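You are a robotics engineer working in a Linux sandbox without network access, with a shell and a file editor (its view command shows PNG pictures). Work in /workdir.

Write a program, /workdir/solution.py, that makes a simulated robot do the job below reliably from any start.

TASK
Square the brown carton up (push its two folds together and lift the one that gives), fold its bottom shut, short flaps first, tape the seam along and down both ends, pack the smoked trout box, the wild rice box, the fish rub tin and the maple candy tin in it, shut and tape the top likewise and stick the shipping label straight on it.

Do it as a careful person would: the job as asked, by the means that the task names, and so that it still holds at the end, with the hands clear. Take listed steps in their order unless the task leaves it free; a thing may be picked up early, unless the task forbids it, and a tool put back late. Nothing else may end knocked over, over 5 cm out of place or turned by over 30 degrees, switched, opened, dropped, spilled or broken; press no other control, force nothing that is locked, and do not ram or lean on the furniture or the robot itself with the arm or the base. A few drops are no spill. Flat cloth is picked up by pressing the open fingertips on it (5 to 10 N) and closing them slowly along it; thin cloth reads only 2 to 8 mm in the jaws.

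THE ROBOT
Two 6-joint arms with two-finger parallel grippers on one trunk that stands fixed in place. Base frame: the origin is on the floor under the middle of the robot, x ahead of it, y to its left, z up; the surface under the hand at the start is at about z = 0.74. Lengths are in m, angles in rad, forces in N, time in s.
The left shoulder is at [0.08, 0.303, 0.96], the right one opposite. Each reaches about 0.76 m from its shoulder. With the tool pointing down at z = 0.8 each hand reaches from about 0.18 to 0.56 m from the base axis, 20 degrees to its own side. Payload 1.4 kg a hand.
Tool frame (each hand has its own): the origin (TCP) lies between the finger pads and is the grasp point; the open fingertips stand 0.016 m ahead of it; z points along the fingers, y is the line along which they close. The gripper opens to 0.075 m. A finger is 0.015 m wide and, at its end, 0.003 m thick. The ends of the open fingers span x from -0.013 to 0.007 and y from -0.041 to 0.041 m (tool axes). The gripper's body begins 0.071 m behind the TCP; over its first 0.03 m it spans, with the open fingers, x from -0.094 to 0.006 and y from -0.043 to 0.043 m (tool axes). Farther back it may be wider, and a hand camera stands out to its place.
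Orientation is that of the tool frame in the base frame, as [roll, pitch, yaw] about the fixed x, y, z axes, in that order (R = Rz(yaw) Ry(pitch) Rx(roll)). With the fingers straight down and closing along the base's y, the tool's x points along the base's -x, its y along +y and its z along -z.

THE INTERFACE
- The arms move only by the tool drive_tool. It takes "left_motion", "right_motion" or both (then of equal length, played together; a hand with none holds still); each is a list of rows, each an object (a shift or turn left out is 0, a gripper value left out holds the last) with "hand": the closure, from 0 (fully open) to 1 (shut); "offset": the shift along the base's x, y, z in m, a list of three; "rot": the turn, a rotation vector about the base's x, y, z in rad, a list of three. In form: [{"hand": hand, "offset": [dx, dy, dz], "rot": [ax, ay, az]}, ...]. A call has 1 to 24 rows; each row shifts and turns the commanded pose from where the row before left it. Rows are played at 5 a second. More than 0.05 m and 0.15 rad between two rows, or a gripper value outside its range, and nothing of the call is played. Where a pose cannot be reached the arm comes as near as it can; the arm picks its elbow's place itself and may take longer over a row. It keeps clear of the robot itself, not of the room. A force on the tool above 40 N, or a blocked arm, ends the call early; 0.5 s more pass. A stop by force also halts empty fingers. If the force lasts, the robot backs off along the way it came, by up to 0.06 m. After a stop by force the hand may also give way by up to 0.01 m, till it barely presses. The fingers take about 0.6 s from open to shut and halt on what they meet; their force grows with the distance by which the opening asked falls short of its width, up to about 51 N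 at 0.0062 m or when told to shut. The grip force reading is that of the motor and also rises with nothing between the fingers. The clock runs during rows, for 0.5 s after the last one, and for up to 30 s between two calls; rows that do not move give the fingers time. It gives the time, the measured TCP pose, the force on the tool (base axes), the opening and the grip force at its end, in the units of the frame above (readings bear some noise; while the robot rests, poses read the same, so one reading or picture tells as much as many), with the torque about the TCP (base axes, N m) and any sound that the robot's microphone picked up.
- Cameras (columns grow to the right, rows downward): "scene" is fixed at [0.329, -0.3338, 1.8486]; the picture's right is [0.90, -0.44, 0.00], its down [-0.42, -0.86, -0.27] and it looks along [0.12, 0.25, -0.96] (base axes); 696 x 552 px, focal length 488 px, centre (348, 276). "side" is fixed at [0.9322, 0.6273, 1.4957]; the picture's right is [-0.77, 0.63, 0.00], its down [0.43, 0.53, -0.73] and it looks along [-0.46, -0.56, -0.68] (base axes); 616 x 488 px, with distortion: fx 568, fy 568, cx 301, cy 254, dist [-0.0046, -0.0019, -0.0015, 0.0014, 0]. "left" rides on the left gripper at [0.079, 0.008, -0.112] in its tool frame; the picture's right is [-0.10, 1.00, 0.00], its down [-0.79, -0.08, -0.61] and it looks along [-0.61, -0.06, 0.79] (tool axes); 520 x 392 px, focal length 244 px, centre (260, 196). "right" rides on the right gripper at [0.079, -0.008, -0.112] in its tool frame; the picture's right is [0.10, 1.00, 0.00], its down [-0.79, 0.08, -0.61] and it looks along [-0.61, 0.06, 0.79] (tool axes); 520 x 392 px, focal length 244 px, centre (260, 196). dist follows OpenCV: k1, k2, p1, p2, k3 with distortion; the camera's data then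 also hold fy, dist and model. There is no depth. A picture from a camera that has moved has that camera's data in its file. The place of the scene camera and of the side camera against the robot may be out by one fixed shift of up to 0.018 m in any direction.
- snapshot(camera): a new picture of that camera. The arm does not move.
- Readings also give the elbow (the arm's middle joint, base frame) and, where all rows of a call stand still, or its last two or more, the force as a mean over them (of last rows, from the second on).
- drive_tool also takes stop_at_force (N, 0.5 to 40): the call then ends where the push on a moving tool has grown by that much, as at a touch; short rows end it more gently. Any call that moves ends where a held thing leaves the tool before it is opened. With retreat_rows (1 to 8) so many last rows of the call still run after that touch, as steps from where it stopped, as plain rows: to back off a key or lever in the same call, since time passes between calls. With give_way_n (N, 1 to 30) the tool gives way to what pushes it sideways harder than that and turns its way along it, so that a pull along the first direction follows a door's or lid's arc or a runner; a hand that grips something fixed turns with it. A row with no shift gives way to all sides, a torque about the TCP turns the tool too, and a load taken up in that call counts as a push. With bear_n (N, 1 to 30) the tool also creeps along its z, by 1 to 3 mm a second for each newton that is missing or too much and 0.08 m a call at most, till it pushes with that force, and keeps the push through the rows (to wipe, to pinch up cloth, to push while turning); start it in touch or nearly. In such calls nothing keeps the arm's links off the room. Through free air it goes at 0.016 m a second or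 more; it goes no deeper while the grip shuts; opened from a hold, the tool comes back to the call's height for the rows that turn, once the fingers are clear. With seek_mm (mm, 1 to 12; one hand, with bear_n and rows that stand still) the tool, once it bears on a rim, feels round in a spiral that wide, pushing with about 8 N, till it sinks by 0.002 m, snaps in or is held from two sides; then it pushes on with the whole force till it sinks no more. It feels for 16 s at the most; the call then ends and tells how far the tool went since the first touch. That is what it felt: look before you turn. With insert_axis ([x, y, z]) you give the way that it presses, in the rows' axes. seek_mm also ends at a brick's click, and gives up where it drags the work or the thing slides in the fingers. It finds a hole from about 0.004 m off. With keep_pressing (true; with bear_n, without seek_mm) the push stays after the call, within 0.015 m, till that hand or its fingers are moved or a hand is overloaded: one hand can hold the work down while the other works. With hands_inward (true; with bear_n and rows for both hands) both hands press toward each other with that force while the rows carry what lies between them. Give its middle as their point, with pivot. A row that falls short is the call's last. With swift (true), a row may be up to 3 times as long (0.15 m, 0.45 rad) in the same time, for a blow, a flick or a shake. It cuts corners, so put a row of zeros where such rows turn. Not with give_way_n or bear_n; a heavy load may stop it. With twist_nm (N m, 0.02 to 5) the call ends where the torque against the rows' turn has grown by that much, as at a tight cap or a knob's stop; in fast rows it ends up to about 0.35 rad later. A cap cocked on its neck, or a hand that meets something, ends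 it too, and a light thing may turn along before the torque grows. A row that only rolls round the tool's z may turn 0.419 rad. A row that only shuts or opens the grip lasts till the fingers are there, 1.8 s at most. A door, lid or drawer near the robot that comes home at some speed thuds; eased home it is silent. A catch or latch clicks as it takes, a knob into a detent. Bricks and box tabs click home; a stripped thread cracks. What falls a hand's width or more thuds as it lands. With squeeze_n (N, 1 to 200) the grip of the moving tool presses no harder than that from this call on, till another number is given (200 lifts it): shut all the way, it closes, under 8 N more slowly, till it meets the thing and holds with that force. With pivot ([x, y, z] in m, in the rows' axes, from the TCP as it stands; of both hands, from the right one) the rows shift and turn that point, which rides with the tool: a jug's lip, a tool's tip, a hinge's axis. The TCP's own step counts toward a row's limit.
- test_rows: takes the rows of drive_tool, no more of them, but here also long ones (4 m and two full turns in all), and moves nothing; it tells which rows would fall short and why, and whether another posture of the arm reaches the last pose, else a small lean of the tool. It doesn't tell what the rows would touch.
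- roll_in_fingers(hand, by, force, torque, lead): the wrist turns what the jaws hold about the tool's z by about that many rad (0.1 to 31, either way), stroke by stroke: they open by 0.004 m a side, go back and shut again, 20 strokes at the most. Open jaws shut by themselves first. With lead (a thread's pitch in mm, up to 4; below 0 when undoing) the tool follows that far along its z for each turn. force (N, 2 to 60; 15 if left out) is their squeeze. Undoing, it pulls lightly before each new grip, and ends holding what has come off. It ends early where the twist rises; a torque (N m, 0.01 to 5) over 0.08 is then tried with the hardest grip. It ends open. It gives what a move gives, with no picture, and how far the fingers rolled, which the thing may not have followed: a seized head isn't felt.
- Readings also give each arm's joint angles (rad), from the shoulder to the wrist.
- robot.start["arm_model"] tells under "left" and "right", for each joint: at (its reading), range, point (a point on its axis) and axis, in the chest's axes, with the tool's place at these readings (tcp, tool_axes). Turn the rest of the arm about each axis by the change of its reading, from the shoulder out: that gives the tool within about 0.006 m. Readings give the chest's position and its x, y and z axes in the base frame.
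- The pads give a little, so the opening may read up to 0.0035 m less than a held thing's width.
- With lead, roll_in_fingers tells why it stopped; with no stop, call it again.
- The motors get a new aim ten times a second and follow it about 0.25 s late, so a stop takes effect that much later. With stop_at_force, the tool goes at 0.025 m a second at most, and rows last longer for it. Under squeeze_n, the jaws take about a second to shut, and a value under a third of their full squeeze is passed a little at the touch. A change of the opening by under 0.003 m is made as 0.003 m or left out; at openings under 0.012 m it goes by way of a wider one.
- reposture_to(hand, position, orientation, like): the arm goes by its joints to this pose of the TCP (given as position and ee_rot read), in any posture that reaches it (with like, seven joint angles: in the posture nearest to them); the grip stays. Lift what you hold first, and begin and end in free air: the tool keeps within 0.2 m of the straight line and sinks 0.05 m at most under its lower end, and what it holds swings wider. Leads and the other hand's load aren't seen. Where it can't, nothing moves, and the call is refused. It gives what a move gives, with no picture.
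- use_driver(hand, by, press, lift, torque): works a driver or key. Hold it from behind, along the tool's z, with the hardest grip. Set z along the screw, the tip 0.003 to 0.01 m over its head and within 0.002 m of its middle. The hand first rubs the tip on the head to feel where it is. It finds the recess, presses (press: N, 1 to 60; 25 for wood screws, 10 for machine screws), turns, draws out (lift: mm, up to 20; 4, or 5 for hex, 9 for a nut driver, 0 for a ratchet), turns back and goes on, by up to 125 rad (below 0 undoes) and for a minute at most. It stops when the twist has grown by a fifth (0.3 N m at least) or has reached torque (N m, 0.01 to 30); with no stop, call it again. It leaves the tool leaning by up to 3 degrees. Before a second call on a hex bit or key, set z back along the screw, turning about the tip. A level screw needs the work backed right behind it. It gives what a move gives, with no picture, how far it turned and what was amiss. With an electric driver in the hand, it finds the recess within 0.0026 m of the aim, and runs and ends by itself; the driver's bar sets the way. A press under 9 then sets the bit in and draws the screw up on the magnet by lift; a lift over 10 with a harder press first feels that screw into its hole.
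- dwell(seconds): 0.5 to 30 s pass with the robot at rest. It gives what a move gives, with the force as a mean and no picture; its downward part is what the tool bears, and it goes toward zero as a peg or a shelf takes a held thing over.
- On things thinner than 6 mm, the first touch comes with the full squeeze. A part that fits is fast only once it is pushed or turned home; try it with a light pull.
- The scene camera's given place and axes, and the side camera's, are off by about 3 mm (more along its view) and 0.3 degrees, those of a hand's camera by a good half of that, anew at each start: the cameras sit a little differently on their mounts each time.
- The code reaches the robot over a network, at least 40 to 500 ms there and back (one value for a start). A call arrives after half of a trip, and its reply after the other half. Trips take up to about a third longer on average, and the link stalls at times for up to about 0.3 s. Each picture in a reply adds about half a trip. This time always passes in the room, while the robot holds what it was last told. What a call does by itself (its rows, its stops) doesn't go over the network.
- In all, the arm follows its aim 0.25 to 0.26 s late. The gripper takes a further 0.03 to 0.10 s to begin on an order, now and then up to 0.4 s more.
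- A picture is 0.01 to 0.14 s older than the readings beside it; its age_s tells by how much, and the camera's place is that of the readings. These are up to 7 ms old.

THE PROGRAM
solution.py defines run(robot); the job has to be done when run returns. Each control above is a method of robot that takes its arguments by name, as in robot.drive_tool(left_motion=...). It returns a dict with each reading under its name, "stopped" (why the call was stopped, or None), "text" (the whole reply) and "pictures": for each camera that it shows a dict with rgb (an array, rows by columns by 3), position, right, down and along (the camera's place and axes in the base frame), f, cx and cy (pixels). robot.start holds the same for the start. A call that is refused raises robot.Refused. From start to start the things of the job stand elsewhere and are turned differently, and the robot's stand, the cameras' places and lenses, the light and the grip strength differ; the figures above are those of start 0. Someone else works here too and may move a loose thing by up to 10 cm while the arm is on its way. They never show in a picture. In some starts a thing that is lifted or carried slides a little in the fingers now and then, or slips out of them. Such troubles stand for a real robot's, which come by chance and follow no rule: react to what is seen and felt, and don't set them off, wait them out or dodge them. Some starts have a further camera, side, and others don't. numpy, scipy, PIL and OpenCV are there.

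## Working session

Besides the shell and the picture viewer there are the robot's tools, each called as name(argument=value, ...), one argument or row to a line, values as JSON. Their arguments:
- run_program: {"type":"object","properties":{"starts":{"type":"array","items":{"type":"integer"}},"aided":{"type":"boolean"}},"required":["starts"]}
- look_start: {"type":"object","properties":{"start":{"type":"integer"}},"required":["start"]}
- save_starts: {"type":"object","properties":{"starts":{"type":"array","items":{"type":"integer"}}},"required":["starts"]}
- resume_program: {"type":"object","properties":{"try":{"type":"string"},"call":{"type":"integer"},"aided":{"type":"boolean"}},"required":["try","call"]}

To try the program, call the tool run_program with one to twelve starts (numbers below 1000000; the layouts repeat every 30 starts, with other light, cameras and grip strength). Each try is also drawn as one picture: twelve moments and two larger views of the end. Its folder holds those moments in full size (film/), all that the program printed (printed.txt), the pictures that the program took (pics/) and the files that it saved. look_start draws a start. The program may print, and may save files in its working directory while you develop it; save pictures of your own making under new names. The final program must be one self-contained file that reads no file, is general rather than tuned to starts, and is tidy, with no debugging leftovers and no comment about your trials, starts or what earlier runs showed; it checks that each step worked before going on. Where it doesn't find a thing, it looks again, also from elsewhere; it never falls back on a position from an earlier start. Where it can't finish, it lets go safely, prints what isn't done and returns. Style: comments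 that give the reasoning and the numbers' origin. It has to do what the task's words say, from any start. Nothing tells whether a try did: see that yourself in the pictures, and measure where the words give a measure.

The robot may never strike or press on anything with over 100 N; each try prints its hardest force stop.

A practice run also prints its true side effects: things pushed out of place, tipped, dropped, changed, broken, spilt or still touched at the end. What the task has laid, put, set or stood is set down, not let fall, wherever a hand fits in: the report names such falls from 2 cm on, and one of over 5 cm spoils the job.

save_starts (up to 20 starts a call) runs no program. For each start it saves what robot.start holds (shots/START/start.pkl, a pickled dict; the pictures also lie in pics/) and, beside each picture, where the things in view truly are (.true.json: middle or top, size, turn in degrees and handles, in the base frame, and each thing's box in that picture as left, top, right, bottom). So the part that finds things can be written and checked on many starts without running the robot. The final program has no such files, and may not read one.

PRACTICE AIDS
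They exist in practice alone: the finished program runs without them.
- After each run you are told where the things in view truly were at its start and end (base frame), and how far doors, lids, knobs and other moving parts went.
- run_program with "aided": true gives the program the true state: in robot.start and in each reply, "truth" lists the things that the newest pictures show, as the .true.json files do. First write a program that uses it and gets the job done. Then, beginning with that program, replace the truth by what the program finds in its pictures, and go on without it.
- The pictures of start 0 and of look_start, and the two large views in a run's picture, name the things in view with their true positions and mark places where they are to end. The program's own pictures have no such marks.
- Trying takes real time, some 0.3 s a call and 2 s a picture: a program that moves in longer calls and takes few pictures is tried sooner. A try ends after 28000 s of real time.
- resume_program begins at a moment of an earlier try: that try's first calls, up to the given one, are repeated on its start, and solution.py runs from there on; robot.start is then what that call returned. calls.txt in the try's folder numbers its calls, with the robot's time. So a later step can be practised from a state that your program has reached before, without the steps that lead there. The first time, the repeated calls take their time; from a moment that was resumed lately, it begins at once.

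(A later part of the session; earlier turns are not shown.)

```bash
cd /workdir && cat parts/70_erect* && ./st 096_18 2 80
```

```text
# ---------------------------------------------------------------- squaring up

class Box:
    """Points across a carton (away from the robot), along it (to the left) and above a height."""

    def __init__(self, place, height):
        self.origin, self.heading = at_height(place.p, height), place.heading
        self.across, self.along = ahead(place.heading), ahead(place.heading + 90)

    def at(self, across=0.0, along=0.0, up=0.0):
        return self.origin + self.across * across + self.along * along + Z * up


def open_folds(rig, flat, opening):
    """Push the folds together and swing the right one up and over; say whether the carton opened.

    Flat, the walls are at dead centre, and only a push at the height of the right fold's crease
    has leverage. So that hand has one fingertip on the table and the other, a little open, at the
    crease. The short wall under that fold turns about the end of the long wall that stays down.
    """
    box, H = Box(flat, TABLE), turn(Z, flat.heading)
    left_R, right_R, bear = H @ down(10, 8, -32), H @ down(-10, 8, 25), -2 * Z
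    crease = (opening + 0.006) * math.sin(math.radians(25))

    def stop(back=0.0, up=0.0, push=0.0):
        return Way(tip_at(box.at(0, FLAT_HALF[1] + 0.003 + back, up), left_R, 0.002), left_R, 1,
                   ZERO if up else bear - box.along * push)

    def lifter(angle, radius, push=0.0, lift=0.0, up=0.0):
        p = box.at(0, HALF_W - HALF_L, crease + up) - turn(box.across, -angle) @ box.along * radius
        return Way(tip_at(p, right_R, 0.002, opening / 2 + 0.003), right_R, closure(opening), box.along * push + Z * lift)

    rig.travel(left=rig.left.swing(stop(0.014, 0.14)), right=rig.right.swing(lifter(0, 0.175, up=0.14)))
    rig.move(left=stop(0.008, 0.018), right=lifter(0, 0.172, up=0.018))
    rig.settle(*SIDE)
    opened = False
    if still_there(rig, FLAT_SHAPE, flat):
        # A leaning fingertip judders when it slides on the table. So both close in above it, and
        # the right one brings the carton up to the left one.
        rig.move(left=[stop(0.003, 0.004), stop(0.001, 0.001), stop(0.001), stop(0.001), stop(0.001, push=1), stop(push=6)],
                 right=[lifter(0, 0.167, up=0.004), lifter(0, 0.163, up=0.001), lifter(0, 0.161, 0, -1),
                        lifter(0, 0.159, 1, -1), lifter(0, 0.159, 3, -1), lifter(0, 0.161, 6, -1)], step=0.004)
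        for angle, push in ((6, 8), (7, 13), (7, 20), (15, 9), (35, 7), (50, 6)):
            if push < 20 or rig.right.lag()[2] < 0.006:  # no harder, once the fold rises by itself
                rig.move(left=stop(push=push), right=lifter(angle, 0.161 if angle < 40 else 0.158, push, 0.6 + 0.06 * push), step=0.01)
        # Tilted as one plate, it would hold the hands 0.04 m farther apart.
        opened = (rig.left.lag() - rig.right.lag()) @ box.along < 0.012
        if not opened:
            rig.move(left=[stop(push=3), stop()], right=[lifter(10, 0.165, 2), lifter(0, 0.175, up=0.005)], step=0.015)
    if opened:
        for angle, radius, push in ((60, 0.155, 5), (80, 0.15, 3.5), (100, 0.148, 3)):
            rig.move(left=stop(push=push), right=lifter(angle, radius, push, 0.5), step=0.012)
        rig.move(right=lifter(106, 0.15, 3, -3), step=0.01)
    rig.move(left=[stop(0.012, 0.004), stop(0.05, 0.06), stop(0.14, 0.18)])
    if opened:
        # A crease keeps 0.6 of the angle it is held at, so go on to the walls' limit of 135.
        rig.move(right=[lifter(angle, 0.155, 2.5, -4) for angle in (120, 133)], step=0.012, hold=28)
        rig.move(right=[lifter(120, 0.158, 1.5, -2), lifter(105, 0.16, 1, -1), lifter(90, 0.16), lifter(75, 0.162),
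                        lifter(60, 0.2), lifter(60, 0.24)], step=0.015)
    rig.move(right=rig.right.rise(0.97))
    return opened


def see_lying(rig, guess):
    """The opened carton's place and the slant of its short walls; no place if it fell flat again."""
    rig.park(*SIDE)
    place, (slant,), match = fit_carton(rig.look(), lying_tube, guess, (80,), (12,))
    return place if match > 0.7 and slant > 60 else None, slant


def square_up(rig, bench):
    for opening in (0.015, 0.015, 0.010, 0.020, 0.012):
        place_flat(rig, bench)
        if open_folds(rig, bench.flat, opening):
            bench.carton, _ = see_lying(rig, Place(bench.flat.p + ahead(bench.flat.heading + 90) * HALF_W, bench.flat.heading))
            if bench.carton:
                return
    raise Failed("the carton did not open")


def stand_up(rig, bench):
    """Pinch the upper flap at the near end and lift that end, while the far end slides in under it."""
    arm = rig.right

    def hand(foot, heading, tilt, bend, back=0.0):
        """foot is the middle of the lower far edge; the flap is bent up from the table by bend."""
        H = turn(Z, heading)
        hinge = turn(Y, tilt) @ vec(-WALL - FLAP, -0.03, 2 * HALF_W + 0.002)
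        R = H @ turn(Y, bend) @ frame(ahead(45), ahead(-45))
        return Way(foot + H @ (hinge - turn(Y, bend) @ X * 0.055) - R[:, 2] * back, R)

    for _ in range(3):
        tube, slant = see_lying(rig, bench.carton)
        if not tube:
            raise Failed("the carton did not stay open")
        start = tube.p + ahead(tube.heading) * FLAT_HALF[0]
        ready = hand(start, tube.heading, 0, 28, 0.06)
        rig.travel(right=arm.swing(Way(ready.p + vec(0, -0.03, 0.09), ready.R, 0)) + [ready])
        rig.settle("right")
        if still_there(rig, lying_tube(slant), tube):
            rig.move(right=hand(start, tube.heading, 0, 28), step=0.015)
            rig.move(right=Way(grip=1))
            if has_card(arm):
                break
            rig.move(right=[Way(grip=0), ready])
        rig.move(right=arm.rise(1.02))
    else:
        raise Failed("the carton's flap could not be pinched")
    end = STAND_AT.p - X * HALF_W + Y * 0.015
    # Share of the foot's way, tilt, bend and lift. The lift at 68 lets the foot come all the way.
    for f, tilt, bend, up in ((0.1, 12, 40, 0), (0.25, 25, 52, 0), (0.45, 40, 66, 0), (0.7, 55, 78, 0.002),
                              (1, 68, 85, 0.008), (1, 68, 85, 0), (1, 76, 85, -0.001), (1, 84, 86, -0.001), (1, 90, 87, -0.001)):
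        rig.move(right=hand(start + (end - start) * f + Z * up, tube.heading * (1 - f), tilt, bend), step=0.02, swivel=0.08)
    if not has_card(arm):
        raise Failed("the carton's flap slipped out of the fingers")
    rig.move(right=Way(grip=0.5))
    rig.move(right=hand(end, 0, 90, 87, 0.08))
    rig.travel(right=arm.raised(arm.p + vec(0, -0.08, 0.03), arm.R))
    bench.carton = STAND_AT


def has_card(arm):
    return 0.0012 < arm.opening < 0.007


133 = spot_flat 492,-115 h-0.6 T 496,-112 h-1
135 flat:1311 L[-1,1,3 r1] R[0,-1,0 r0] c 494,-112,746 h-1.3 t0 w2 
136 flat:1312 L[-1,0,3 r0] R[1,1,1 r1] 
139 = share still_there 0.007
139 = still_there True 
140 flat:1315 L[2,-20,5 r4] R[0,17,2 r3] c 494,-98,746 h-1.3 t0 w2 
141 flat:1316 L[2,-18,1 r5] R[1,15,0 r3] c 446,36,746 h-5.0 t0 w2 
142 flat:1317 L[-4,-2,-3 r2] R[-3,-1,-5 r1] c 446,39,746 h-4.9 t0 w2 
143 flat:1318 L[-2,0,-2 r1] R[-1,-2,-3 r1] 
144 flat:1323 L[0,3,4 r0] R[0,-2,-1 r1] 
145 = spot_flat 442,34 h-4.1 T 446,39 h-5
146 flat:1311 L[1,-1,0 r1] R[0,-1,0 r0] c 446,39,746 h-4.9 t0 w2 
147 flat:1312 L[1,-1,2 r1] R[0,2,1 r1] 
150 = share still_there 0.007
150 = still_there True 
151 flat:1315 L[0,-18,3 r4] R[2,13,2 r2] c 446,47,746 h-4.4 t0 w2 
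152 flat:1316 L[2,-16,1 r4] R[2,19,-1 r4] c 444,46,746 h-2.6 t0 w2 
153 flat:1317 L[-6,-1,-3 r1] R[-3,1,-4 r1] c 443,50,746 h-2.6 t0 w2 
154 flat:1318 L[-4,-1,-1 r1] R[-2,-2,0 r1] 
155 flat:1323 L[1,7,4 r1] R[-2,-1,-4 r0] 
156 = spot_flat 439,46 h-2.5 T 443,50 h-3
157 flat:1311 L[0,1,1 r1] R[-1,-1,2 r1] c 443,50,746 h-2.6 t0 w2 
158 flat:1312 L[0,1,3 r1] R[0,1,0 r0] 
160 = share still_there 0.009
160 = still_there True 
161 flat:1315 L[0,-15,0 r3] R[3,16,5 r3] c 444,62,746 h-2.6 t0 w2 
162 flat:1316 L[3,-14,1 r3] R[0,19,-1 r4] c 439,50,746 h1.0 t0 w2 
163 flat:1317 L[-5,-1,-4 r1] R[-2,1,-4 r1] c 438,52,746 h1.3 t0 w2 
164 flat:1318 L[-4,2,-3 r1] R[-2,-1,-4 r1] 
165 flat:1323 L[0,3,-1 r1] R[-1,-2,-2 r0] 
166 = spot_flat 435,47 h1.9 T 438,52 h1
167 flat:1311 L[-3,1,0 r1] R[-1,-1,0 r0] c 438,52,746 h1.3 t0 w2 
168 flat:1312 L[-1,-1,2 r1] R[-1,-1,2 r0] 
171 = share still_there 0.008
171 = still_there True 
172 flat:1315 L[3,-16,3 r4] R[-1,18,3 r4] c 438,65,746 h1.6 t0 w2 
173 flat:1316 L[3,-14,2 r4] R[2,21,-2 r4] c 438,62,746 h2.3 t0 w2 
174 flat:1317 L[-1,-2,-1 r1] R[-3,3,-4 r1] c 438,63,746 h2.3 t0 w2 
175 flat:1318 L[-4,-1,-1 r1] R[-1,2,-2 r1] 
176 flat:1323 L[-2,2,3 r1] R[0,-4,-3 r0] 
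177 = spot_flat 434,58 h3.0 T 437,63 h2
178 flat:1311 L[0,-1,2 r0] R[0,1,-1 r0] c 438,63,746 h2.3 t0 w2 
179 flat:1312 L[1,-2,2 r1] R[1,2,1 r0] 
182 = share still_there 0.008
182 = still_there True 
183 flat:1315 L[4,-16,4 r4] R[0,16,4 r3] c 437,74,746 h2.6 t0 w2 
184 flat:1316 L[4,-17,4 r4] R[1,18,0 r4] c 437,75,746 h2.6 t0 w2 
185 flat:1317 L[0,0,-1 r1] R[-2,1,-3 r1] 
186 flat:1318 L[-2,1,-1 r1] R[-2,-1,-3 r1] 
187 flat:1323 L[-1,3,4 r1] R[-1,-3,-2 r0] 
188 = spot_flat 433,70 h3.4 T 437,75 h3
189 flat:1311 L[-3,0,1 r1] R[0,-1,1 r0] c 437,75,746 h2.6 t0 w2 
190 flat:1312 L[0,0,2 r1] R[1,-1,2 r0] 
192 = share still_there 0.009
192 = still_there True 
193 flat:1315 L[2,-14,1 r3] R[0,15,2 r3] c 436,86,746 h2.9 t0 w2 
194 flat:1316 L[2,-14,2 r4] R[2,18,0 r4] 
195 flat:1317 L[-2,0,-3 r1] R[-3,1,-5 r1] c 436,87,746 h2.8 t0 w2 
196 flat:1318 L[-3,2,-3 r1] R[-2,-2,-6 r1] 
197 flat:1323 L[-2,4,4 r1] R[-1,-2,-3 r0] 
198 = spot_flat 432,82 h3.6 T 436,86 h3
199 flat:1311 L[-3,0,2 r1] R[-2,-1,1 r0] c 436,87,746 h2.8 t0 w2 
200 flat:1312 L[-1,1,3 r1] R[-1,0,3 r0] 
203 = share still_there 0.010
203 = still_there True 
204 flat:1315 L[5,-19,0 r4] R[-4,16,1 r3] c 434,98,746 h2.8 t0 w2 
205 flat:1316 L[3,-19,3 r4] R[0,18,-1 r4] c 435,98,746 h3.1 t0 w2 
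206 flat:1317 L[0,-3,-3 r1] R[-3,1,-6 r2] c 435,100,746 h3.1 t0 w2 
207 flat:1318 L[-2,0,-1 r1] R[0,-1,-2 r1] 
== 207 FAILED the flat carton could not be slid into place @square_up:1403 flat:1328
```

```bash
cd /workdir && cat parts/20_motion*
```

```text
# ---------------------------------------------------------------- motion

# A joint trails its command by torque / STIFFNESS and by its FRICTION band: both follow from
# commanded against read joint angles. Beyond the reading it gives way by FLEX, as the hand
# cameras show. The hand's weight, and its place in the tool frame, serve only for that sag.
STIFFNESS = vec(80, 80, 80, 10, 10, 10)
FRICTION = vec(0.0045, 0.009, 0.008, 0.008, 0.009, 0.007)
FLEX = np.radians([0, 0.1, 0.09, 0.4, 0.8, 0])
HAND_WEIGHT = (vec(-0.032, 0, -0.11), -7.5 * Z)
FINGERTIPS = vec(0, 0, 0.012)

# A waypoint: the true pose, the closure, and the force to press with. None keeps the last.
Way = namedtuple("Way", "p R grip push", defaults=[None] * 4)


class Arm:
    """One arm: turns true poses into commands, and readings into true poses."""

    def __init__(self, hand, reading):
        self.hand = hand
        self.offsets, self.shift = np.zeros(6), ZERO  # true less read; set by calibrate()
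        self.load, self.contact = (ZERO, 0.0), FINGERTIPS
        self.origin = None  # the pose at which it took what it carries
        self.push = ZERO
        self.update(reading)
        self.restart()

    def update(self, reading):
        roll, pitch, yaw = reading[self.hand + "_ee_rot"]
        self.read_pose = (vec(*reading[self.hand + "_position"]),
                          spin(Z * yaw) @ spin(Y * pitch) @ spin(X * roll))
        self.read_q = inverse(self.hand, *self.read_pose)[0]
        self.opening = reading[self.hand + "_grip_width"]

    def restart(self):
        """Go on from where the arm is."""
        self.take_stop()
        self.push, self.rubbing, self.trim = ZERO, np.zeros(6), np.zeros(6)
        self.q, (self.p, self.R) = self.true_q(), self.pose()

    def take_stop(self):
        """A stop makes the pose of that moment the command. A load then draws the arm down from it."""
        self.sent = forward(self.hand, self.read_q + 0.75 * self.bearing(self.read_q) / STIFFNESS)
        self.unsure = True

    def find_command(self):
        """After a stop the command is in some doubt. At rest in free air, the lag shows its error."""
        p, R = self.pose()
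        if self.unsure and (norm(p - self.p) > 0.005 or norm(rotvec(R @ self.R.T)) > 0.03):
            self.sent = (self.sent[0] + p - self.p, R @ self.R.T @ self.sent[1])
        self.unsure = False

    def bearing(self, q):
        place, weight = self.load
        return joint_torques(self.hand, q, [(place, weight * Z)])

    def pressing(self, q):
        return joint_torques(self.hand, q, [(self.contact, self.push)])

    def sag(self, q):
        return FLEX * (joint_torques(self.hand, q, [HAND_WEIGHT]) - self.bearing(q) - self.pressing(q))

    def true_q(self):
        return self.read_q + self.offsets + self.sag(self.read_q)

    def pose(self):
        p, R = forward(self.hand, self.true_q())
        return p + self.shift, R

    def lag(self):
        """Where the TCP is, less where it should be."""
        return self.pose()[0] - self.p

    def carry(self, mass_at, weight):
        """Bear a weight that hangs at this point from here on."""
        self.load = (self.R.T @ (mass_at - self.p), weight)

    def aim(self, p, R, push):
        """The pose to command so that the tool comes to rest at p, R and presses with push."""
        q = inverse(self.hand, p - self.shift, R)[0]
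        # A joint's friction changes sides within 0.002 rad of turning back.
        self.rubbing = np.clip(self.rubbing + (q - self.q) / 0.002, -1, 1)
        self.trim = self.trim * math.exp(-norm(q - self.q) / 0.8)  # it holds near where it was found
        self.q, self.p, self.R, self.push = q, p, R, push
        rest = q - self.offsets - self.sag(q)
        free = rest + self.bearing(q) / STIFFNESS + FRICTION * self.rubbing + self.trim
        lead, read = self.pressing(q) / STIFFNESS, forward(self.hand, rest)[0]
        for part in np.linspace(1, 0, 41):  # the robot takes an arm 0.1 m from its command for blocked
            command = forward(self.hand, np.clip(free + part * lead, LOWEST + 0.005, HIGHEST - 0.005))
            if norm(command[0] - p) < 0.092 and norm(command[0] - read) < 0.086:
                break
        return command

    def margin(self, p, R):
        """How far a pose is from the arm's limits, in rad; 0.01 m counts as 0.08 rad."""
        q, spare = inverse(self.hand, p - self.shift, R)
        x, y, z = p + R @ CAMERA
        clear = max(x - PLATE_EDGE - 0.015, abs(y) - 0.47, z - 1.04)  # of the plate and the shoulder
        return min((q - self.offsets - LOWEST).min(), (HIGHEST - q + self.offsets).min(), 8 * spare, 8 * clear)

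    def leaned(self, p, R):
        """R, leaned away from the shoulder by as little as it takes to reach p with ease."""
        axis = np.cross(unit(at_height(p - shoulder(self.hand), 0)), Z)
        return max((turn(axis, lean) @ R for lean in range(0, 62, 2)), key=lambda Q: min(self.margin(p, Q), 0.12))

    def raised(self, p, R, grip=None):
        """A waypoint in free air, where the tool may lean if it has to."""
        return Way(p, self.leaned(p, R), grip, ZERO)

    def rise(self, z):
        return self.raised(at_height(self.p, max(z, self.p[2])), self.R)

    def swing(self, *goals):
        """Waypoints that go to each goal by turning all joints evenly."""
        q, ways = self.q, []
        for goal in goals:
            end = inverse(self.hand, goal.p - self.shift, goal.R)[0]
            for f in np.linspace(0, 1, 2 + int(np.abs(end - q).max() / 0.12))[1:]:
                p, R = forward(self.hand, q + (end - q) * f)
                ways.append(Way(p + self.shift, R, goal.grip, ZERO))
            q = end
        return ways


class Rig:
    """Both arms and the cameras."""

    def __init__(self, robot):
        self.robot = robot
        self.arms = {hand: Arm(hand, robot.start) for hand in SIDE}
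        self.left, self.right = self.arms["left"], self.arms["right"]
        self.mounts = {camera: np.zeros(6) for camera in ("scene", *SIDE)}
        self.doubted = []  # see still_there()

    def call(self, control, **arguments):
        try:
            reply = getattr(self.robot, control)(**arguments)
        except self.robot.Refused as refusal:
            raise Failed(f"a call was refused ({refusal})")
        if "left_position" in reply:
            for arm in self.arms.values():
                arm.update(reply)
        return reply

    def move(self, left=None, right=None, step=0.03, swivel=0.11, hold=0):
        """Lead the hands through their waypoints in step, then stay for hold rows."""
        lists = {self.arms[hand]: ways if isinstance(ways, list) else [ways]
                 for hand, ways in (("left", left), ("right", right)) if ways is not None}
        rows = []
        for ways in itertools.zip_longest(*lists.values(), fillvalue=Way()):
            legs, count = {}, 1
            for arm, way in zip(lists, ways):
                shift = ZERO if way.p is None else way.p - arm.p
                twist = ZERO if way.R is None else rotvec(way.R @ arm.R.T)
                extra = ZERO if way.push is None else way.push - arm.push
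                legs[arm] = (arm.p, arm.R, arm.push, shift, twist, extra, way.grip)
                # Forces grow by 2 N a row at most.
                count = max(count, math.ceil(max(norm(shift) / step, norm(twist) / swivel,
                                                 norm(extra) / 2) - 1e-6))
            for f in np.arange(1, count + 1) / count:
                rows.append({arm: (*arm.aim(p + shift * f, spin(twist * f) @ R, push + extra * f), grip)
                             for arm, (p, R, push, shift, twist, extra, grip) in legs.items()})
        self.play(rows + rows[-1:] * hold)

    def play(self, rows):
        """Send commanded poses, in calls of 24 rows of at most 0.05 m and 0.15 rad."""
        jolts = 0
        while rows:
            motions, sources, done = {arm: [] for arm in rows[0]}, [], 0
            while done < len(rows) and len(sources) < 24:
                gaps = {arm: (p - arm.sent[0], rotvec(R @ arm.sent[1].T), grip)
                        for arm, (p, R, grip) in rows[done].items()}
                parts = max(1, *(math.ceil(max(norm(shift) / 0.049, norm(twist) / 0.148))
                                 for shift, twist, _ in gaps.values()))
                for arm, (shift, twist, grip) in gaps.items():
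                    row = {"offset": (shift / parts).tolist(), "rot": (twist / parts).tolist()}
                    motions[arm].append(row if grip is None else dict(row, hand=float(grip)))
                    arm.sent = (arm.sent[0] + shift / parts, spin(twist / parts) @ arm.sent[1])
                sources.append(done)
                done += parts == 1
            reply = self.call("drive_tool", **{arm.hand + "_motion": m for arm, m in motions.items()})
            for arm in motions:
                arm.unsure |= "out of reach" in reply["text"]
            stopped = reply["stopped"]
            if stopped:
                row = re.search(r"row (\d+)", stopped)
                jolts += "passed its limit" in stopped
                # A held thing "leaves" when a flap slides off the fingers, too; true losses show in
                # the opening. And arms this soft reach the force limit only in the jolt of a touch.
                if not row or not ("held thing left" in stopped or "passed its limit" in stopped and jolts == 1):
                    for arm in self.arms.values():
                        arm.restart()
                    raise Stopped(f"an arm stopped ({stopped})")
                # The stop also takes the push from an arm that was holding still.
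                idle = {arm: (*arm.sent, None) for arm in self.arms.values() if arm not in motions}
                rows, done = [{**idle, **row} for row in rows], sources[int(row.group(1)) - 1]
                for arm in self.arms.values():
                    arm.take_stop()
            rows = rows[done:]

    def travel(self, left=None, right=None):
        """A quick move through free air."""
        self.move(left, right, step=0.045, swivel=0.14)

    def settle(self, *hands):
        """In free air: take out what the joints' friction has left, down to 2 mm and a degree."""
        for _ in range(2):
            ways = {}
            for hand in hands:
                arm = self.arms[hand]
                p, R = arm.pose()
                if norm(p - arm.p) > 0.002 or norm(rotvec(R @ arm.R.T)) > 0.015:
                    error = arm.q - arm.true_q()
                    off = np.abs(error) > 0.002
                    arm.rubbing = np.where(off, np.sign(error), arm.rubbing)
                    arm.trim = np.clip(arm.trim + np.where(off, 0.8 * error, 0), -0.04, 0.04)
                    ways[hand] = Way()
            if ways:
                self.move(**ways)

    def reach(self, step=0.015, **ways):
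        """The last stretch to a grip. Say whether the fingers got there without meeting anything."""
        try:
            self.move(step=step, **ways)
            if all(norm(self.arms[hand].lag()) < 0.009 for hand in ways):
                self.settle(*ways)
                return True
        except Stopped:
            pass
        return False

    def park(self, *hands):
        """Beside the trunk, where the scene camera sees past the arms."""
        goals = {hand: Way(vec(0.16, 0.58 * SIDE[hand], 1.0), down(75 * SIDE[hand])) for hand in hands}
        ways = {hand: self.arms[hand].swing(goal) for hand, goal in goals.items()
                if norm(self.arms[hand].p - goal.p) > 0.02}
        if ways:
            self.travel(**ways)
            for hand in ways:
                self.arms[hand].find_command()

    def look(self, camera="scene"):
        picture = self.call("snapshot", camera=camera)["pictures"][camera]
        view = View(picture, self.arms.get(camera))
        return view.corrected(self.mounts[camera], self.arms.get(camera))


class View:
    """A picture and its camera. Axes: right, down, along."""

    def __init__(self, picture, arm):
        self.rgb, self.f = np.asarray(picture["rgb"]), picture["f"]
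        self.centre = vec(picture["cx"], picture["cy"]) - 0.5  # counted from a pixel's middle
        self.p, self.R = vec(*picture["position"]), frame(vec(*picture["along"]), vec(*picture["right"]))
        self.hand = arm.hand if arm else None
        if arm:
            p, R = arm.read_pose
            self.mount = (R.T @ (self.p - p), R.T @ self.R)
            self.q = arm.read_q + arm.sag(arm.read_q)
        else:
            self.mount = (self.p, self.R)

    def place(self, error, offsets=None, shift=None):
        """The camera's pose for an error (shift, turn) of its mount and for its arm's errors."""
        p, R = self.mount[0] + error[:3], spin(error[3:]) @ self.mount[1]
        if self.hand:
            tcp, tool = forward(self.hand, self.q + offsets)
            return tcp + shift + tool @ p, tool @ R
        return p, R

    def corrected(self, error, arm):
        self.p, self.R = self.place(error, arm.offsets, arm.shift) if arm else self.place(error)
        return self

    def project(self, points):
        seen = (np.asarray(points) - self.p) @ self.R
        return self.centre + self.f * seen[..., :2] / np.maximum(seen[..., 2:], 0.01)

    def bearings(self, pixels):
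        flat = (np.asarray(pixels, float) - self.centre) / self.f
        rays = np.concatenate([flat, np.ones_like(flat[..., :1])], -1)
        return rays / np.linalg.norm(rays, axis=-1, keepdims=True)

    def on_plane(self, pixels, z):
        rays = self.bearings(pixels) @ self.R.T
        return self.p + rays * (z - self.p[2]) / rays[..., 2:]
```

```bash
cd /workdir && ./st 096_20 2 120; grep -n -i "calib\|offs" runs/096_start18/log.txt | head; grep -n -i "calib\|offs" runs/096_start20/log.txt | head; ls runs/096_start18 runs/096_start18/film
```

```text
93 = spot_flat 450,-71 h30.4 T 450,-66 h30
95 flat:1311 L[0,0,0 r0] R[1,2,0 r0] c 450,-66,746 h29.7 t0 w2 
96 flat:1312 L[-1,1,0 r0] R[0,1,3 r1] 
99 = share still_there 0.001
99 = still_there True 
100 flat:1315 L[0,1,0 r0] R[-1,1,1 r0] c 452,-70,746 h29.7 t0 w2 
101 flat:1316 L[-1,-1,2 r1] R[1,-1,-2 r1] c 423,19,747 h0.5 t1 w2 
102 flat:1317 L[-4,0,-3 r1] R[-1,-2,-3 r0] c 423,19,746 h0.5 t0 w2 
103 flat:1318 L[-4,1,-2 r1] R[-2,-5,-1 r0] 
104 flat:1323 L[-3,-1,-1 r0] R[1,2,-1 r0] 
105 = spot_flat 423,15 h0.6 T 423,19 h0
106 folds:1363 L[-1,3,-1 r0] R[0,-1,-1 r0 w14.9] c 423,19,746 h0.5 t0 w2 
107 folds:1364 L[-2,2,2 r0] R[0,-3,0 r0 w14.9] 
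109 = share still_there 0.003
109 = still_there True 
110 folds:1370 L[1,2,6 r0] R[-1,2,0 r0 w14.9] c 424,18,746 h0.3 t0 w2 
111 folds:1375 L[1,1,5 r1] R[-4,1,-1 r1 w14.2] c 422,17,754 h-0.3 t2 w2 
112 folds:1375 L[1,1,5 r0] R[-2,1,1 r1 w13.9] c 424,17,757 h0.3 t3 w2 
113 folds:1375 L[-19,-58,20 r13] R[-14,49,17 r10 w14.9] c 414,70,750 h-1.8 t1 w2 
114 folds:1375 L[-17,-41,9 r10] R[-4,44,17 r10 w14.9] c 414,72,746 h-2.3 t0 w2 
115 folds:1375 L[-15,-38,9 r10] R[-4,32,12 r8 w14.9] c 415,74,746 h-2.6 t0 w2 
116 folds:1375 L[-15,-37,9 r10] R[-2,26,12 r7 w14.9] c 416,74,746 h-2.3 t0 w2 
117 folds:1382 L[-14,-35,9 r10] R[-2,22,9 r5 w14.9] c 416,76,746 h-2.6 t0 w2 
118 folds:1382 L[-14,-34,9 r9] R[-1,18,9 r4 w14.9] c 416,78,746 h-2.9 t0 w2 
119 folds:1382 L[-13,-33,10 r9] R[-2,15,10 r4 w14.9] c 417,79,746 h-2.6 t0 w2 
120 folds:1383 R[-7,7,-7 r2 w14.9] 
121 folds:1384 L[-2,1,-1 r0] c 428,114,746 h-4.9 t0 w2 
123 folds:1387 R[-9,0,-13 r2 w14.9] 
124 folds:1388 R[0,-1,-4 r0 w14.9] 
125 folds:1390 R[0,-2,-3 r0 w14.9] 
126 lying:1396 L[-1,2,-1 r0] R[0,1,0 r0 w14.9] 
127 = fit_carton (414,36 h-4.6 (114) 0.76) T 
== 3 stand it bottom up (call 127, 243 s)
128 = fit_carton (414,36 h-4.6 (114) 0.76) T 
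130 up:1428 R[-1,-3,1 r0 w74.6] c 428,114,746 h-4.9 t0 w2 
133 = share still_there 0.092
133 = still_there True 
134 up:1431 R[0,-1,-1 r0 w74.6] 
135 up:1432 R[0,0,0 r0] 
136 up:1435 R[0,1,2 r1 w74.9] 
137 up:1436 R[1,2,-1 r0 w74.9] 
139 lying:1396 R[-1,0,-1 r0 w74.9] 
140 = fit_carton (414,36 h-4.6 (114) 0.761) T 
142 up:1428 R[1,-2,-2 r0 w74.9] c 428,114,746 h-4.9 t0 w2 
145 = share still_there 0.092
145 = still_there True 
146 up:1431 R[0,-1,0 r0 w74.9] 
147 up:1432 R[1,1,0 r0] 
148 up:1435 R[2,2,3 r0 w74.9] 
149 up:1436 R[2,-1,-1 r0 w74.9] 
151 lying:1396 R[2,-1,-1 r0 w74.9] 
152 = fit_carton (414,36 h-4.6 (114) 0.76) T 
154 up:1428 R[1,-3,-2 r1 w74.9] c 428,114,746 h-4.9 t0 w2 
157 = share still_there 0.092
157 = still_there True 
158 up:1431 R[0,-1,0 r0 w74.9] 
159 up:1432 R[1,1,1 r0] 
160 up:1435 R[-1,0,2 r1 w74.9] 
161 up:1436 R[0,-2,0 r0 w74.9] 
== 161 FAILED the carton's flap could not be pinched @stand_up:1438
1:1 5s calibrate:578 L[-1,-2,0 r0 w74.9] R[0,2,1 r0 w74.9] 
2:3 10s calibrate:583 L[1,-2,0 r1 w0.0] 
3:5 12s calibrate:583 L[1,0,-1 r0 w0.0] 
4:7 16s calibrate:583 L[-1,0,-1 r1 w0.0] 
5:9 20s calibrate:583 L[1,0,-1 r0 w0.0] 
6:11 25s calibrate:583 L[1,1,1 r1 w0.0] 
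7:13 31s calibrate:583 L[-1,0,-3 r1 w0.0] 
8:16 39s calibrate:583 L[0,1,-2 r0 w0.0] 
9:18 43s calibrate:583 L[-2,3,-3 r1 w0.0] 
10:20 47s calibrate:583 L[-1,1,0 r0 w0.0] 
1:1 4s calibrate:578 L[0,0,0 r0 w74.9] R[0,1,-1 r0 w74.9] 
2:3 8s calibrate:583 L[1,-2,-1 r1 w0.0] 
3:5 11s calibrate:583 L[0,-1,0 r0 w0.0] 
4:7 14s calibrate:583 L[-1,-1,-2 r1 w0.0] 
5:9 18s calibrate:583 L[-1,-1,-3 r1 w0.0] 
6:11 24s calibrate:583 L[0,1,1 r0 w0.0] 
7:13 29s calibrate:583 L[2,0,-1 r0 w0.0] 
8:16 38s calibrate:583 L[0,1,-3 r0 w0.0] 
9:18 41s calibrate:583 L[0,2,0 r0 w0.0] 
10:20 46s calibrate:583 L[1,0,1 r0 w0.0] 
runs/096_start18:
calls.txt
film
film.png
log.txt
pics
printed.txt
rec.pkl
solution.py

runs/096_start18/film:
00_0s.png
01_36s.png
02_65s.png
03_100s.png
04_123s.png
05_156s.png
06_191s.png
07_245s.png
08_276s.png
09_331s.png
10_360s.png
11_376s.png
```

```bash
cd /workdir && cat parts/30_calibration* parts/10_geometry*
```

```text
# ---------------------------------------------------------------- calibration

# The joints read up to some degrees off and the scene camera is shifted. Both follow from
# pictures of the same things from many postures, by a bundle adjustment.

# The shut fingers and the gripper's body, as a hand camera sees them.
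HAND_IN_PICTURE = np.array([(259, 145), (303, 175), (348, 240), (353, 285), (408, 285), (413, 392),
                            (121, 392), (111, 285), (181, 280), (186, 230), (231, 175)])
HOME_BIAS = vec(0.002, 0, 0.003)  # the mean of true less read TCP, ahead of a shoulder


def level(yaw, dip, roll):
    """Fingers towards ahead(yaw), dipping a little; roll 0 has the camera below them."""
    z = turn(ahead(yaw + 90), dip) @ ahead(yaw)
    return turn(z, roll) @ frame(z, -Z)


# For the left hand; the right takes their mirror images. They work each wrist joint through
# its range, and keep 0.15 m over the things on the table and 0.1 m short of the leaflet.
LOOKOUTS = [(vec(0.25, 0.35, 1.0), down()), (vec(0.40, 0.45, 0.97), down(20, 15)),
            (vec(0.40, 0.28, 0.95), down(70, 10)), (vec(0.38, 0.15, 1.0), down(0, 20)),
            (vec(0.42, 0.0, 1.0), down(-90, 40)), (vec(0.40, 0.10, 0.93), down(0, 10, -30)),
            (vec(0.42, 0.05, 0.95), level(-70, 25, 60)), (vec(0.45, 0.05, 1.0), level(0, 20, 60)),
            (vec(0.45, 0.2, 1.0), level(0, 30, -60))]


def lookout(hand, p, R):
    mirror = np.diag([1, SIDE[hand], 1])
    return Way(mirror @ p, mirror @ R @ mirror, 1)


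def features(view):
    mask = np.full(view.rgb.shape[:2], 255, np.uint8)
    if view.hand:
        cv2.fillPoly(mask, [HAND_IN_PICTURE], 0)
    sift = cv2.SIFT_create(1500, contrastThreshold=0.025)
    points, marks = sift.detectAndCompute(cv2.cvtColor(view.rgb, cv2.COLOR_RGB2GRAY), mask)
    if len(points) < 12:
        return np.zeros((0, 3)), np.zeros((0, 128), np.float32)
    # SIFT doubles the picture first, which shifts its points by a quarter of a pixel.
    return view.bearings([vec(*k.pt) - 0.25 for k in points]), np.sqrt(marks / marks.sum(1, keepdims=True))


def matches(view_a, found_a, view_b, found_b):
    """Pairs of features that are alike, and that fit one motion near the one that was read."""
    (rays_a, marks_a), (rays_b, marks_b) = found_a, found_b
    if not len(rays_a) or not len(rays_b):
        return []
    distance = 1 - marks_a @ marks_b.T
    i, j = np.arange(len(rays_a)), distance.argmin(1)
    best, second = np.partition(distance, 1, axis=1)[:, :2].T
    normals = np.cross(rays_a @ view_a.R.T, view_b.p - view_a.p)
    miss = np.abs((normals * (rays_b[j] @ view_b.R.T)).sum(1)) / (np.linalg.norm(normals, axis=1) + 1e-9)
    good = (distance.argmin(0)[j] == i) & (best < 0.64 * second) & (miss < 0.12)
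    i, j = i[good], j[good]
    if len(i) < 12:
        return []
    _, fits = cv2.findEssentialMat(rays_a[i, :2] / rays_a[i, 2:], rays_b[j, :2] / rays_b[j, 2:],
                                   np.eye(3), cv2.RANSAC, 0.999, 0.005)
    if fits is None or np.count_nonzero(fits) < 12:
        return []
    return list(zip(i[fits.ravel() > 0], j[fits.ravel() > 0]))


def tracks(views):
    """Points seen in three views or more: for each sighting, its point, view and bearing."""
    found = [features(view) for view in views]
    groups = {}
    for a, b in itertools.combinations(range(len(views)), 2):
        for i, j in matches(views[a], found[a], views[b], found[b]):
            joined = groups.get((a, i), frozenset([(a, i)])) | groups.get((b, j), {(b, j)})
            groups.update(dict.fromkeys(joined, joined))
    groups = [g for g in set(groups.values()) if len(g) >= 3 and len(dict(g)) == len(g)]
    if len(groups) < 40:
        raise Failed("too little is seen to calibrate the arms")
    sightings = [(k, v, found[v][0][i]) for k, group in enumerate(groups) for v, i in group]
    return [np.array(column) for column in zip(*sightings)]


def adjust(views):
    """The errors that explain the views best, and the median miss in pixels that remains.

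    Each camera gets 15 numbers: its mount's shift and turn, its arm's joint offsets and shift.
    """
    point, seen_in, bearing = tracks(views)
    focal = np.array([view.f for view in views])[seen_in]
    block = {None: 0, "left": 1, "right": 2}
    # How large they may be, after the robot's description. The scene camera has no arm.
    of_hand = [0.0015] * 3 + [0.003] * 3 + [0.01] * 3 + [0.04] * 3 + [0.015] * 3
    spread = np.array([[0.01] * 3 + [0.005] * 3 + [0] * 9, of_hand, of_hand])
    free = spread > 0
    homes = {hand: inverse(hand, vec(0.35, 0.3 * side, 0.9), DOWN)[0] for hand, side in SIDE.items()}

    def errors(x):
        table = np.zeros(spread.shape)
        table[free] = x * spread[free]
        return table

    def misses(x, weight):
        table = errors(x)
        poses = [view.place(*np.split(table[block[view.hand]], [6, 12])) for view in views]
        origin, axes = (np.array(column)[seen_in] for column in zip(*poses))
        rays = np.einsum("nij,nj->ni", axes, bearing)
        across = (np.eye(3) - rays[:, :, None] * rays[:, None]) * weight[:, None, None]
        normal, side = np.zeros((point.max() + 1, 3, 3)), np.zeros((point.max() + 1, 3, 1))
        np.add.at(normal, point, across)
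        np.add.at(side, point, across @ origin[..., None])
        sight = np.linalg.solve(normal + 1e-3 * np.eye(3), side)[point, :, 0] - origin
        depth = (sight * rays).sum(1)
        return np.cross(sight, rays) * (focal / np.linalg.norm(sight, axis=1))[:, None], depth

    def residuals(x, trust, weight):
        # Pictures leave open a shift of everything together. The arms settle it: ahead of its
        # shoulder, fingers down, a TCP is where it reads but for some millimetres.
        drift = []
        for hand, q in homes.items():
            _, offsets, shift = np.split(errors(x)[block[hand]], [6, 12])
            drift.append(forward(hand, q + offsets)[0] + shift - forward(hand, q)[0] - HOME_BIAS)
        return np.concatenate([(misses(x, weight)[0] * np.sqrt(trust)[:, None]).ravel() / 0.5,
                               np.ravel(drift) / 0.0015, x])

    x, weight = np.zeros(free.sum()), focal ** 2
    for scale in (20, 20, 8, 8, 3, 3, 1.5, 1.5, 1, 1):  # pixels; wrong matches fade out with it
        miss, depth = misses(x, weight)
        trust = (depth > 0) / (1 + (miss ** 2).sum(1) / scale ** 2) ** 2 + 1e-6
        weight = trust * (focal / np.clip(depth, 0.1, 5)) ** 2
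        r = residuals(x, trust, weight)
        slopes = np.stack([residuals(x + d, trust, weight) - r for d in np.eye(len(x)) * 1e-3], 1) / 1e-3
        x = x - np.linalg.solve(slopes.T @ slopes, slopes.T @ r)
    return errors(x), np.median(np.linalg.norm(misses(x, weight)[0], axis=1))


def calibrate(rig):
    """Correct the arms and the cameras; return all the views that were taken for it."""
    rig.park(*SIDE)
    views = [rig.look()]
    for hand in SIDE:
        for p, R in LOOKOUTS:
            ways = rig.arms[hand].swing(lookout(hand, p, R))
            rig.travel(**{hand: ways + [Way(), Way()]})  # two rows to come to rest
            views.append(rig.look(hand))
        rig.park(hand)
    table, miss = adjust(views)
    if miss > 1:
        raise Failed("the cameras could not be calibrated")
    for camera, row in zip(("scene", *SIDE), table):
        rig.mounts[camera] = row[:6]
        if camera in SIDE:
            arm = rig.arms[camera]
            arm.offsets, arm.shift = row[6:12], row[12:]
            arm.q, (arm.p, arm.R) = arm.true_q(), arm.pose()
    return [view.corrected(rig.mounts[view.hand or "scene"], rig.arms.get(view.hand)) for view in views]


# ---------------------------------------------------------------- geometry

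X, Y, Z = np.eye(3)
ZERO = np.zeros(3)
SIDE = {"left": 1, "right": -1}
TABLE = 0.74


class Failed(Exception):
    """A step did not work."""


class Stopped(Failed):
    """The robot stopped an arm."""


def vec(*values):
    return np.array(values, float)


def norm(v):
    return float(np.linalg.norm(v))


def unit(v):
    return v / np.linalg.norm(v)


def at_height(p, z):
    return vec(p[0], p[1], z)


def ahead(heading):
    a = math.radians(heading)
    return vec(math.cos(a), math.sin(a), 0)


def heading_of(v):
    return math.degrees(math.atan2(v[1], v[0]))


def wrap(angle, period=360):
    return (angle + period / 2) % period - period / 2


def spin(rotation_vector):
    return cv2.Rodrigues(np.asarray(rotation_vector, float))[0]


def rotvec(R):
    return cv2.Rodrigues(R)[0].ravel()


def turn(axis, degrees):
    return spin(axis * math.radians(degrees))


def frame(z, x):
    """Axes with the given z, and with x as near to the given x as can be."""
    z = unit(z)
    x = unit(x - z * (x @ z))
    return np.stack([x, np.cross(z, x), z], 1)


DOWN = frame(-Z, -X)


def down(yaw=0, pitch=0, roll=0):
    """Fingers down, their tips leaning by pitch towards ahead(yaw) and by roll to its left."""
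    return turn(Z, yaw) @ turn(X, roll) @ turn(Y, -pitch) @ DOWN


def tip_at(p, R, x=0.0, y=0.0):
    """The TCP that brings the point (x, y) of the fingers' ends, 0.016 ahead of it, to p."""
    return p - R @ vec(x, y, 0.016)


def closure(opening):
    return 1 - opening / 0.075


# ---------------------------------------------------------------- kinematics

# The chain of robot.start["arm_model"], with the upper arm upright and the rest pointing ahead
# at zero. Its third joint is fixed, which leaves six. Each link is the one after its joint.
JOINT_AXES = (Z, Y, Y, Y, Z, X)
LINKS = (vec(0.02, 0, 0), vec(0, 0, 0.264), vec(0.245, 0, 0.06), vec(0.074, 0, 0), ZERO,
         vec(0.1663, 0, -0.044))
TOOL_AT_ZERO = frame(X, -Z)
LOWEST = vec(-2.5, -1.536, -1.536, -1.536, -1.536, -2.059)
HIGHEST = vec(2.5, 2.059, 1.483, 1.536, 1.536, 2.059)
STRETCH = 0.514  # from shoulder to wrist, with the elbow 0.2 rad short of straight
CAMERA = vec(0.087, 0, -0.122)  # in the tool frame: its housing, a ball of 0.017 m
PLATE_EDGE = 0.16  # the plate that bears the arms ends here; it spans y = +-0.45 at z = 0.85


def shoulder(hand):
    return vec(0.06, 0.3 * SIDE[hand], 0.96)


def chain(hand, q):
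    """The TCP, the tool's axes, and a point and the direction of each joint's axis."""
    p, R, points, axes = shoulder(hand), np.eye(3), [], []
    for angle, axis, link in zip(q, JOINT_AXES, LINKS):
        points.append(p)
        axes.append(R @ axis)
        R = R @ spin(axis * angle)
        p = p + R @ link
    return p, R @ TOOL_AT_ZERO, np.array(points), np.array(axes)


def forward(hand, q):
    return chain(hand, q)[:2]


def inverse(hand, p, R):
    """Joint angles for a pose, or for the nearest at full stretch; and the reach that is to spare."""
    M = R @ TOOL_AT_ZERO.T
    x, y, z = p - M @ LINKS[5] - shoulder(hand)
    azimuth = math.atan2(y, x)
    M = spin(-Z * azimuth) @ M
    pitch = math.atan2(-M[2, 0], M[0, 0])
    out = math.hypot(x, y) - LINKS[0][0] - LINKS[3][0] * math.cos(pitch)
    up = z + LINKS[3][0] * math.sin(pitch)
    upper, fore = LINKS[1][2], math.hypot(*LINKS[2])
    distance = math.hypot(out, up)
    bend = math.acos(max(-1, (min(distance, STRETCH) ** 2 - upper ** 2 - fore ** 2) / (2 * upper * fore)))
    lift = math.atan2(out, up) - math.atan2(fore * math.sin(bend), upper + fore * math.cos(bend))
    elbow = bend - math.atan2(LINKS[2][0], LINKS[2][2])
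    q = vec(azimuth, lift, elbow, wrap(pitch - lift - elbow, 2 * math.pi),
            math.asin(max(-1, min(1, M[1, 0]))), math.atan2(-M[1, 2], M[1, 1]))
    return q, STRETCH - distance


def joint_torques(hand, q, forces):
    """The joints' torques from forces, given as (place in the tool's frame, force)."""
    p, R, points, axes = chain(hand, q)
    return sum((np.cross(p + R @ place - points, force) * axes).sum(1) for place, force in forces)
```

```bash
cd /workdir && for r in 095 096; do for d in runs/${r}_start*; do echo "$(basename $d) $(grep -m1 -E 'folds:13(70|[56][0-9]) .*w1' <(grep -A3 'still_there True' $d/log.txt | grep folds:) | cut -c1-110) || $(grep -E 'flat:131[56]' $d/log.txt | head -2 | cut -d' ' -f4-7 | tr '\n' ' ')"; done; done
```

```text
095_start1 156 313s open_folds:1358 L[0,2,0 r1 w0.0] R[-3,2,1 r0 w14.6]  || 
095_start10 123 236s open_folds:1358 L[-2,0,1 r0 w0.0] R[-1,3,2 r1 w14.6] c 420,22,746 h-0.3 t0 w2  || 
095_start11  || 
095_start12 113 239s open_folds:1358 L[0,2,1 r1 w0.0] R[-3,4,1 r1 w14.6] c 420,40,746 h0.5 t0 w2  || 
095_start13 118 259s open_folds:1358 L[0,3,2 r0 w0.0] R[-3,6,0 r2 w14.7] c 424,23,747 h-0.3 t-1 w2  || 
095_start15 96 228s open_folds:1358 L[-1,2,1 r0 w0.0] R[-3,3,-1 r0 w14.8] c 436,22,746 h1.0 t0 w2  || 
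095_start21  || 
095_start3 112 240s open_folds:1358 L[-2,4,0 r1 w0.0] R[-1,4,1 r1 w14.6] c 424,26,746 h-0.8 t-1 w2  || 
095_start4 120 233s open_folds:1358 L[1,1,1 r1 w0.0] R[-1,-1,0 r0 w14.5] c 426,22,746 h0.3 t-1 w2  || 
095_start6 115 245s open_folds:1358 L[-1,0,1 r0 w0.0] R[0,2,0 r1 w14.9]  || 
095_start7 130 260s open_folds:1358 L[1,1,0 r0 w0.0] R[-1,0,0 r0 w14.7]  || 
095_start9  || 
096_start11 153 287s open_folds:1370 L[0,4,2 r0 w0.0] R[-3,4,1 r1 w14.9] c 416,42,746 h1.8 t-1 w2  || L[0,-16,3 r3 w0.0] R[-1,12,0 L[1,-19,4 r4 w0.0] R[1,16,4 
096_start12 123 257s open_folds:1370 L[0,4,1 r1 w0.0] R[-2,5,0 r1 w14.6] c 418,29,746 h-0.3 t0 w2  || L[1,-18,5 r4 w0.0] R[3,18,2 L[3,-20,4 r5 w0.0] R[1,16,0 
096_start13 106 240s open_folds:1370 L[0,3,2 r0 w0.0] R[-4,7,0 r2 w14.7] c 422,24,746 h-0.3 t-1 w2  || L[2,3,1 r0 w0.0] R[-4,3,-2 L[-1,-3,1 r1 w0.0] R[-3,2,-5 
096_start17 172 325s open_folds:1370 L[2,1,2 r1 w0.0] R[-1,3,0 r1 w14.5] c 426,25,746 h-0.3 t-1 w2  || L[2,-22,5 r4 w0.0] R[-1,19,2 L[5,-20,5 r5 w0.0] R[1,16,0 
096_start18  || L[2,-20,5 r4 w0.0] R[0,17,2 L[2,-18,1 r5 w0.0] R[1,15,0 
096_start20 110 208s open_folds:1370 L[1,2,6 r0 w0.0] R[-1,2,0 r0 w14.9] c 424,18,746 h0.3 t0 w2  || L[0,1,0 r0 w0.0] R[-1,1,1 L[-1,-1,2 r1 w0.0] R[1,-1,-2 
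096_start21 123 241s open_folds:1370 L[-1,2,1 r1 w0.0] R[-3,4,1 r1 w14.6]  || L[2,-2,-1 r1 w0.0] R[-1,0,-3 L[-1,6,-3 r2 w0.0] R[1,-2,-3 
096_start24 119 231s open_folds:1370 L[0,1,0 r0 w0.0] R[1,2,1 r1 w14.8]  || L[1,0,0 r1 w0.0] R[0,1,1 L[-2,0,-1 r1 w0.0] R[1,1,1 
096_start3 110 237s open_folds:1370 L[-1,4,0 r1 w0.0] R[0,3,1 r0 w14.6] c 422,26,746 h0.8 t-1 w2  || L[0,0,-1 r0 w0.0] R[2,0,0 L[1,1,0 r1 w0.0] R[0,1,1 
096_start7 154 302s open_folds:1370 L[0,-1,0 r0 w0.0] R[0,-3,0 r0 w14.6] c 424,21,746 h0.3 t0 w2  || L[5,-18,5 r4 w0.0] R[-5,18,-1 L[-2,-19,4 r4 w0.0] R[0,17,0 
096_start8 135 252s open_folds:1370 L[1,2,1 r0 w0.0] R[-2,4,1 r1 w14.7] c 423,23,746 h0.0 t-1 w2  || L[-1,-5,3 r1 w0.0] R[4,-1,1 L[1,-18,3 r4 w0.0] R[0,15,3 
096_start9 115 222s open_folds:1370 L[2,1,1 r0 w0.0] R[0,1,1 r0 w14.8] c 426,22,746 h-1.0 t-1 w2  || L[1,-1,0 r1 w0.0] R[1,-1,0 L[7,0,0 r1 w0.0] R[2,0,1 
```

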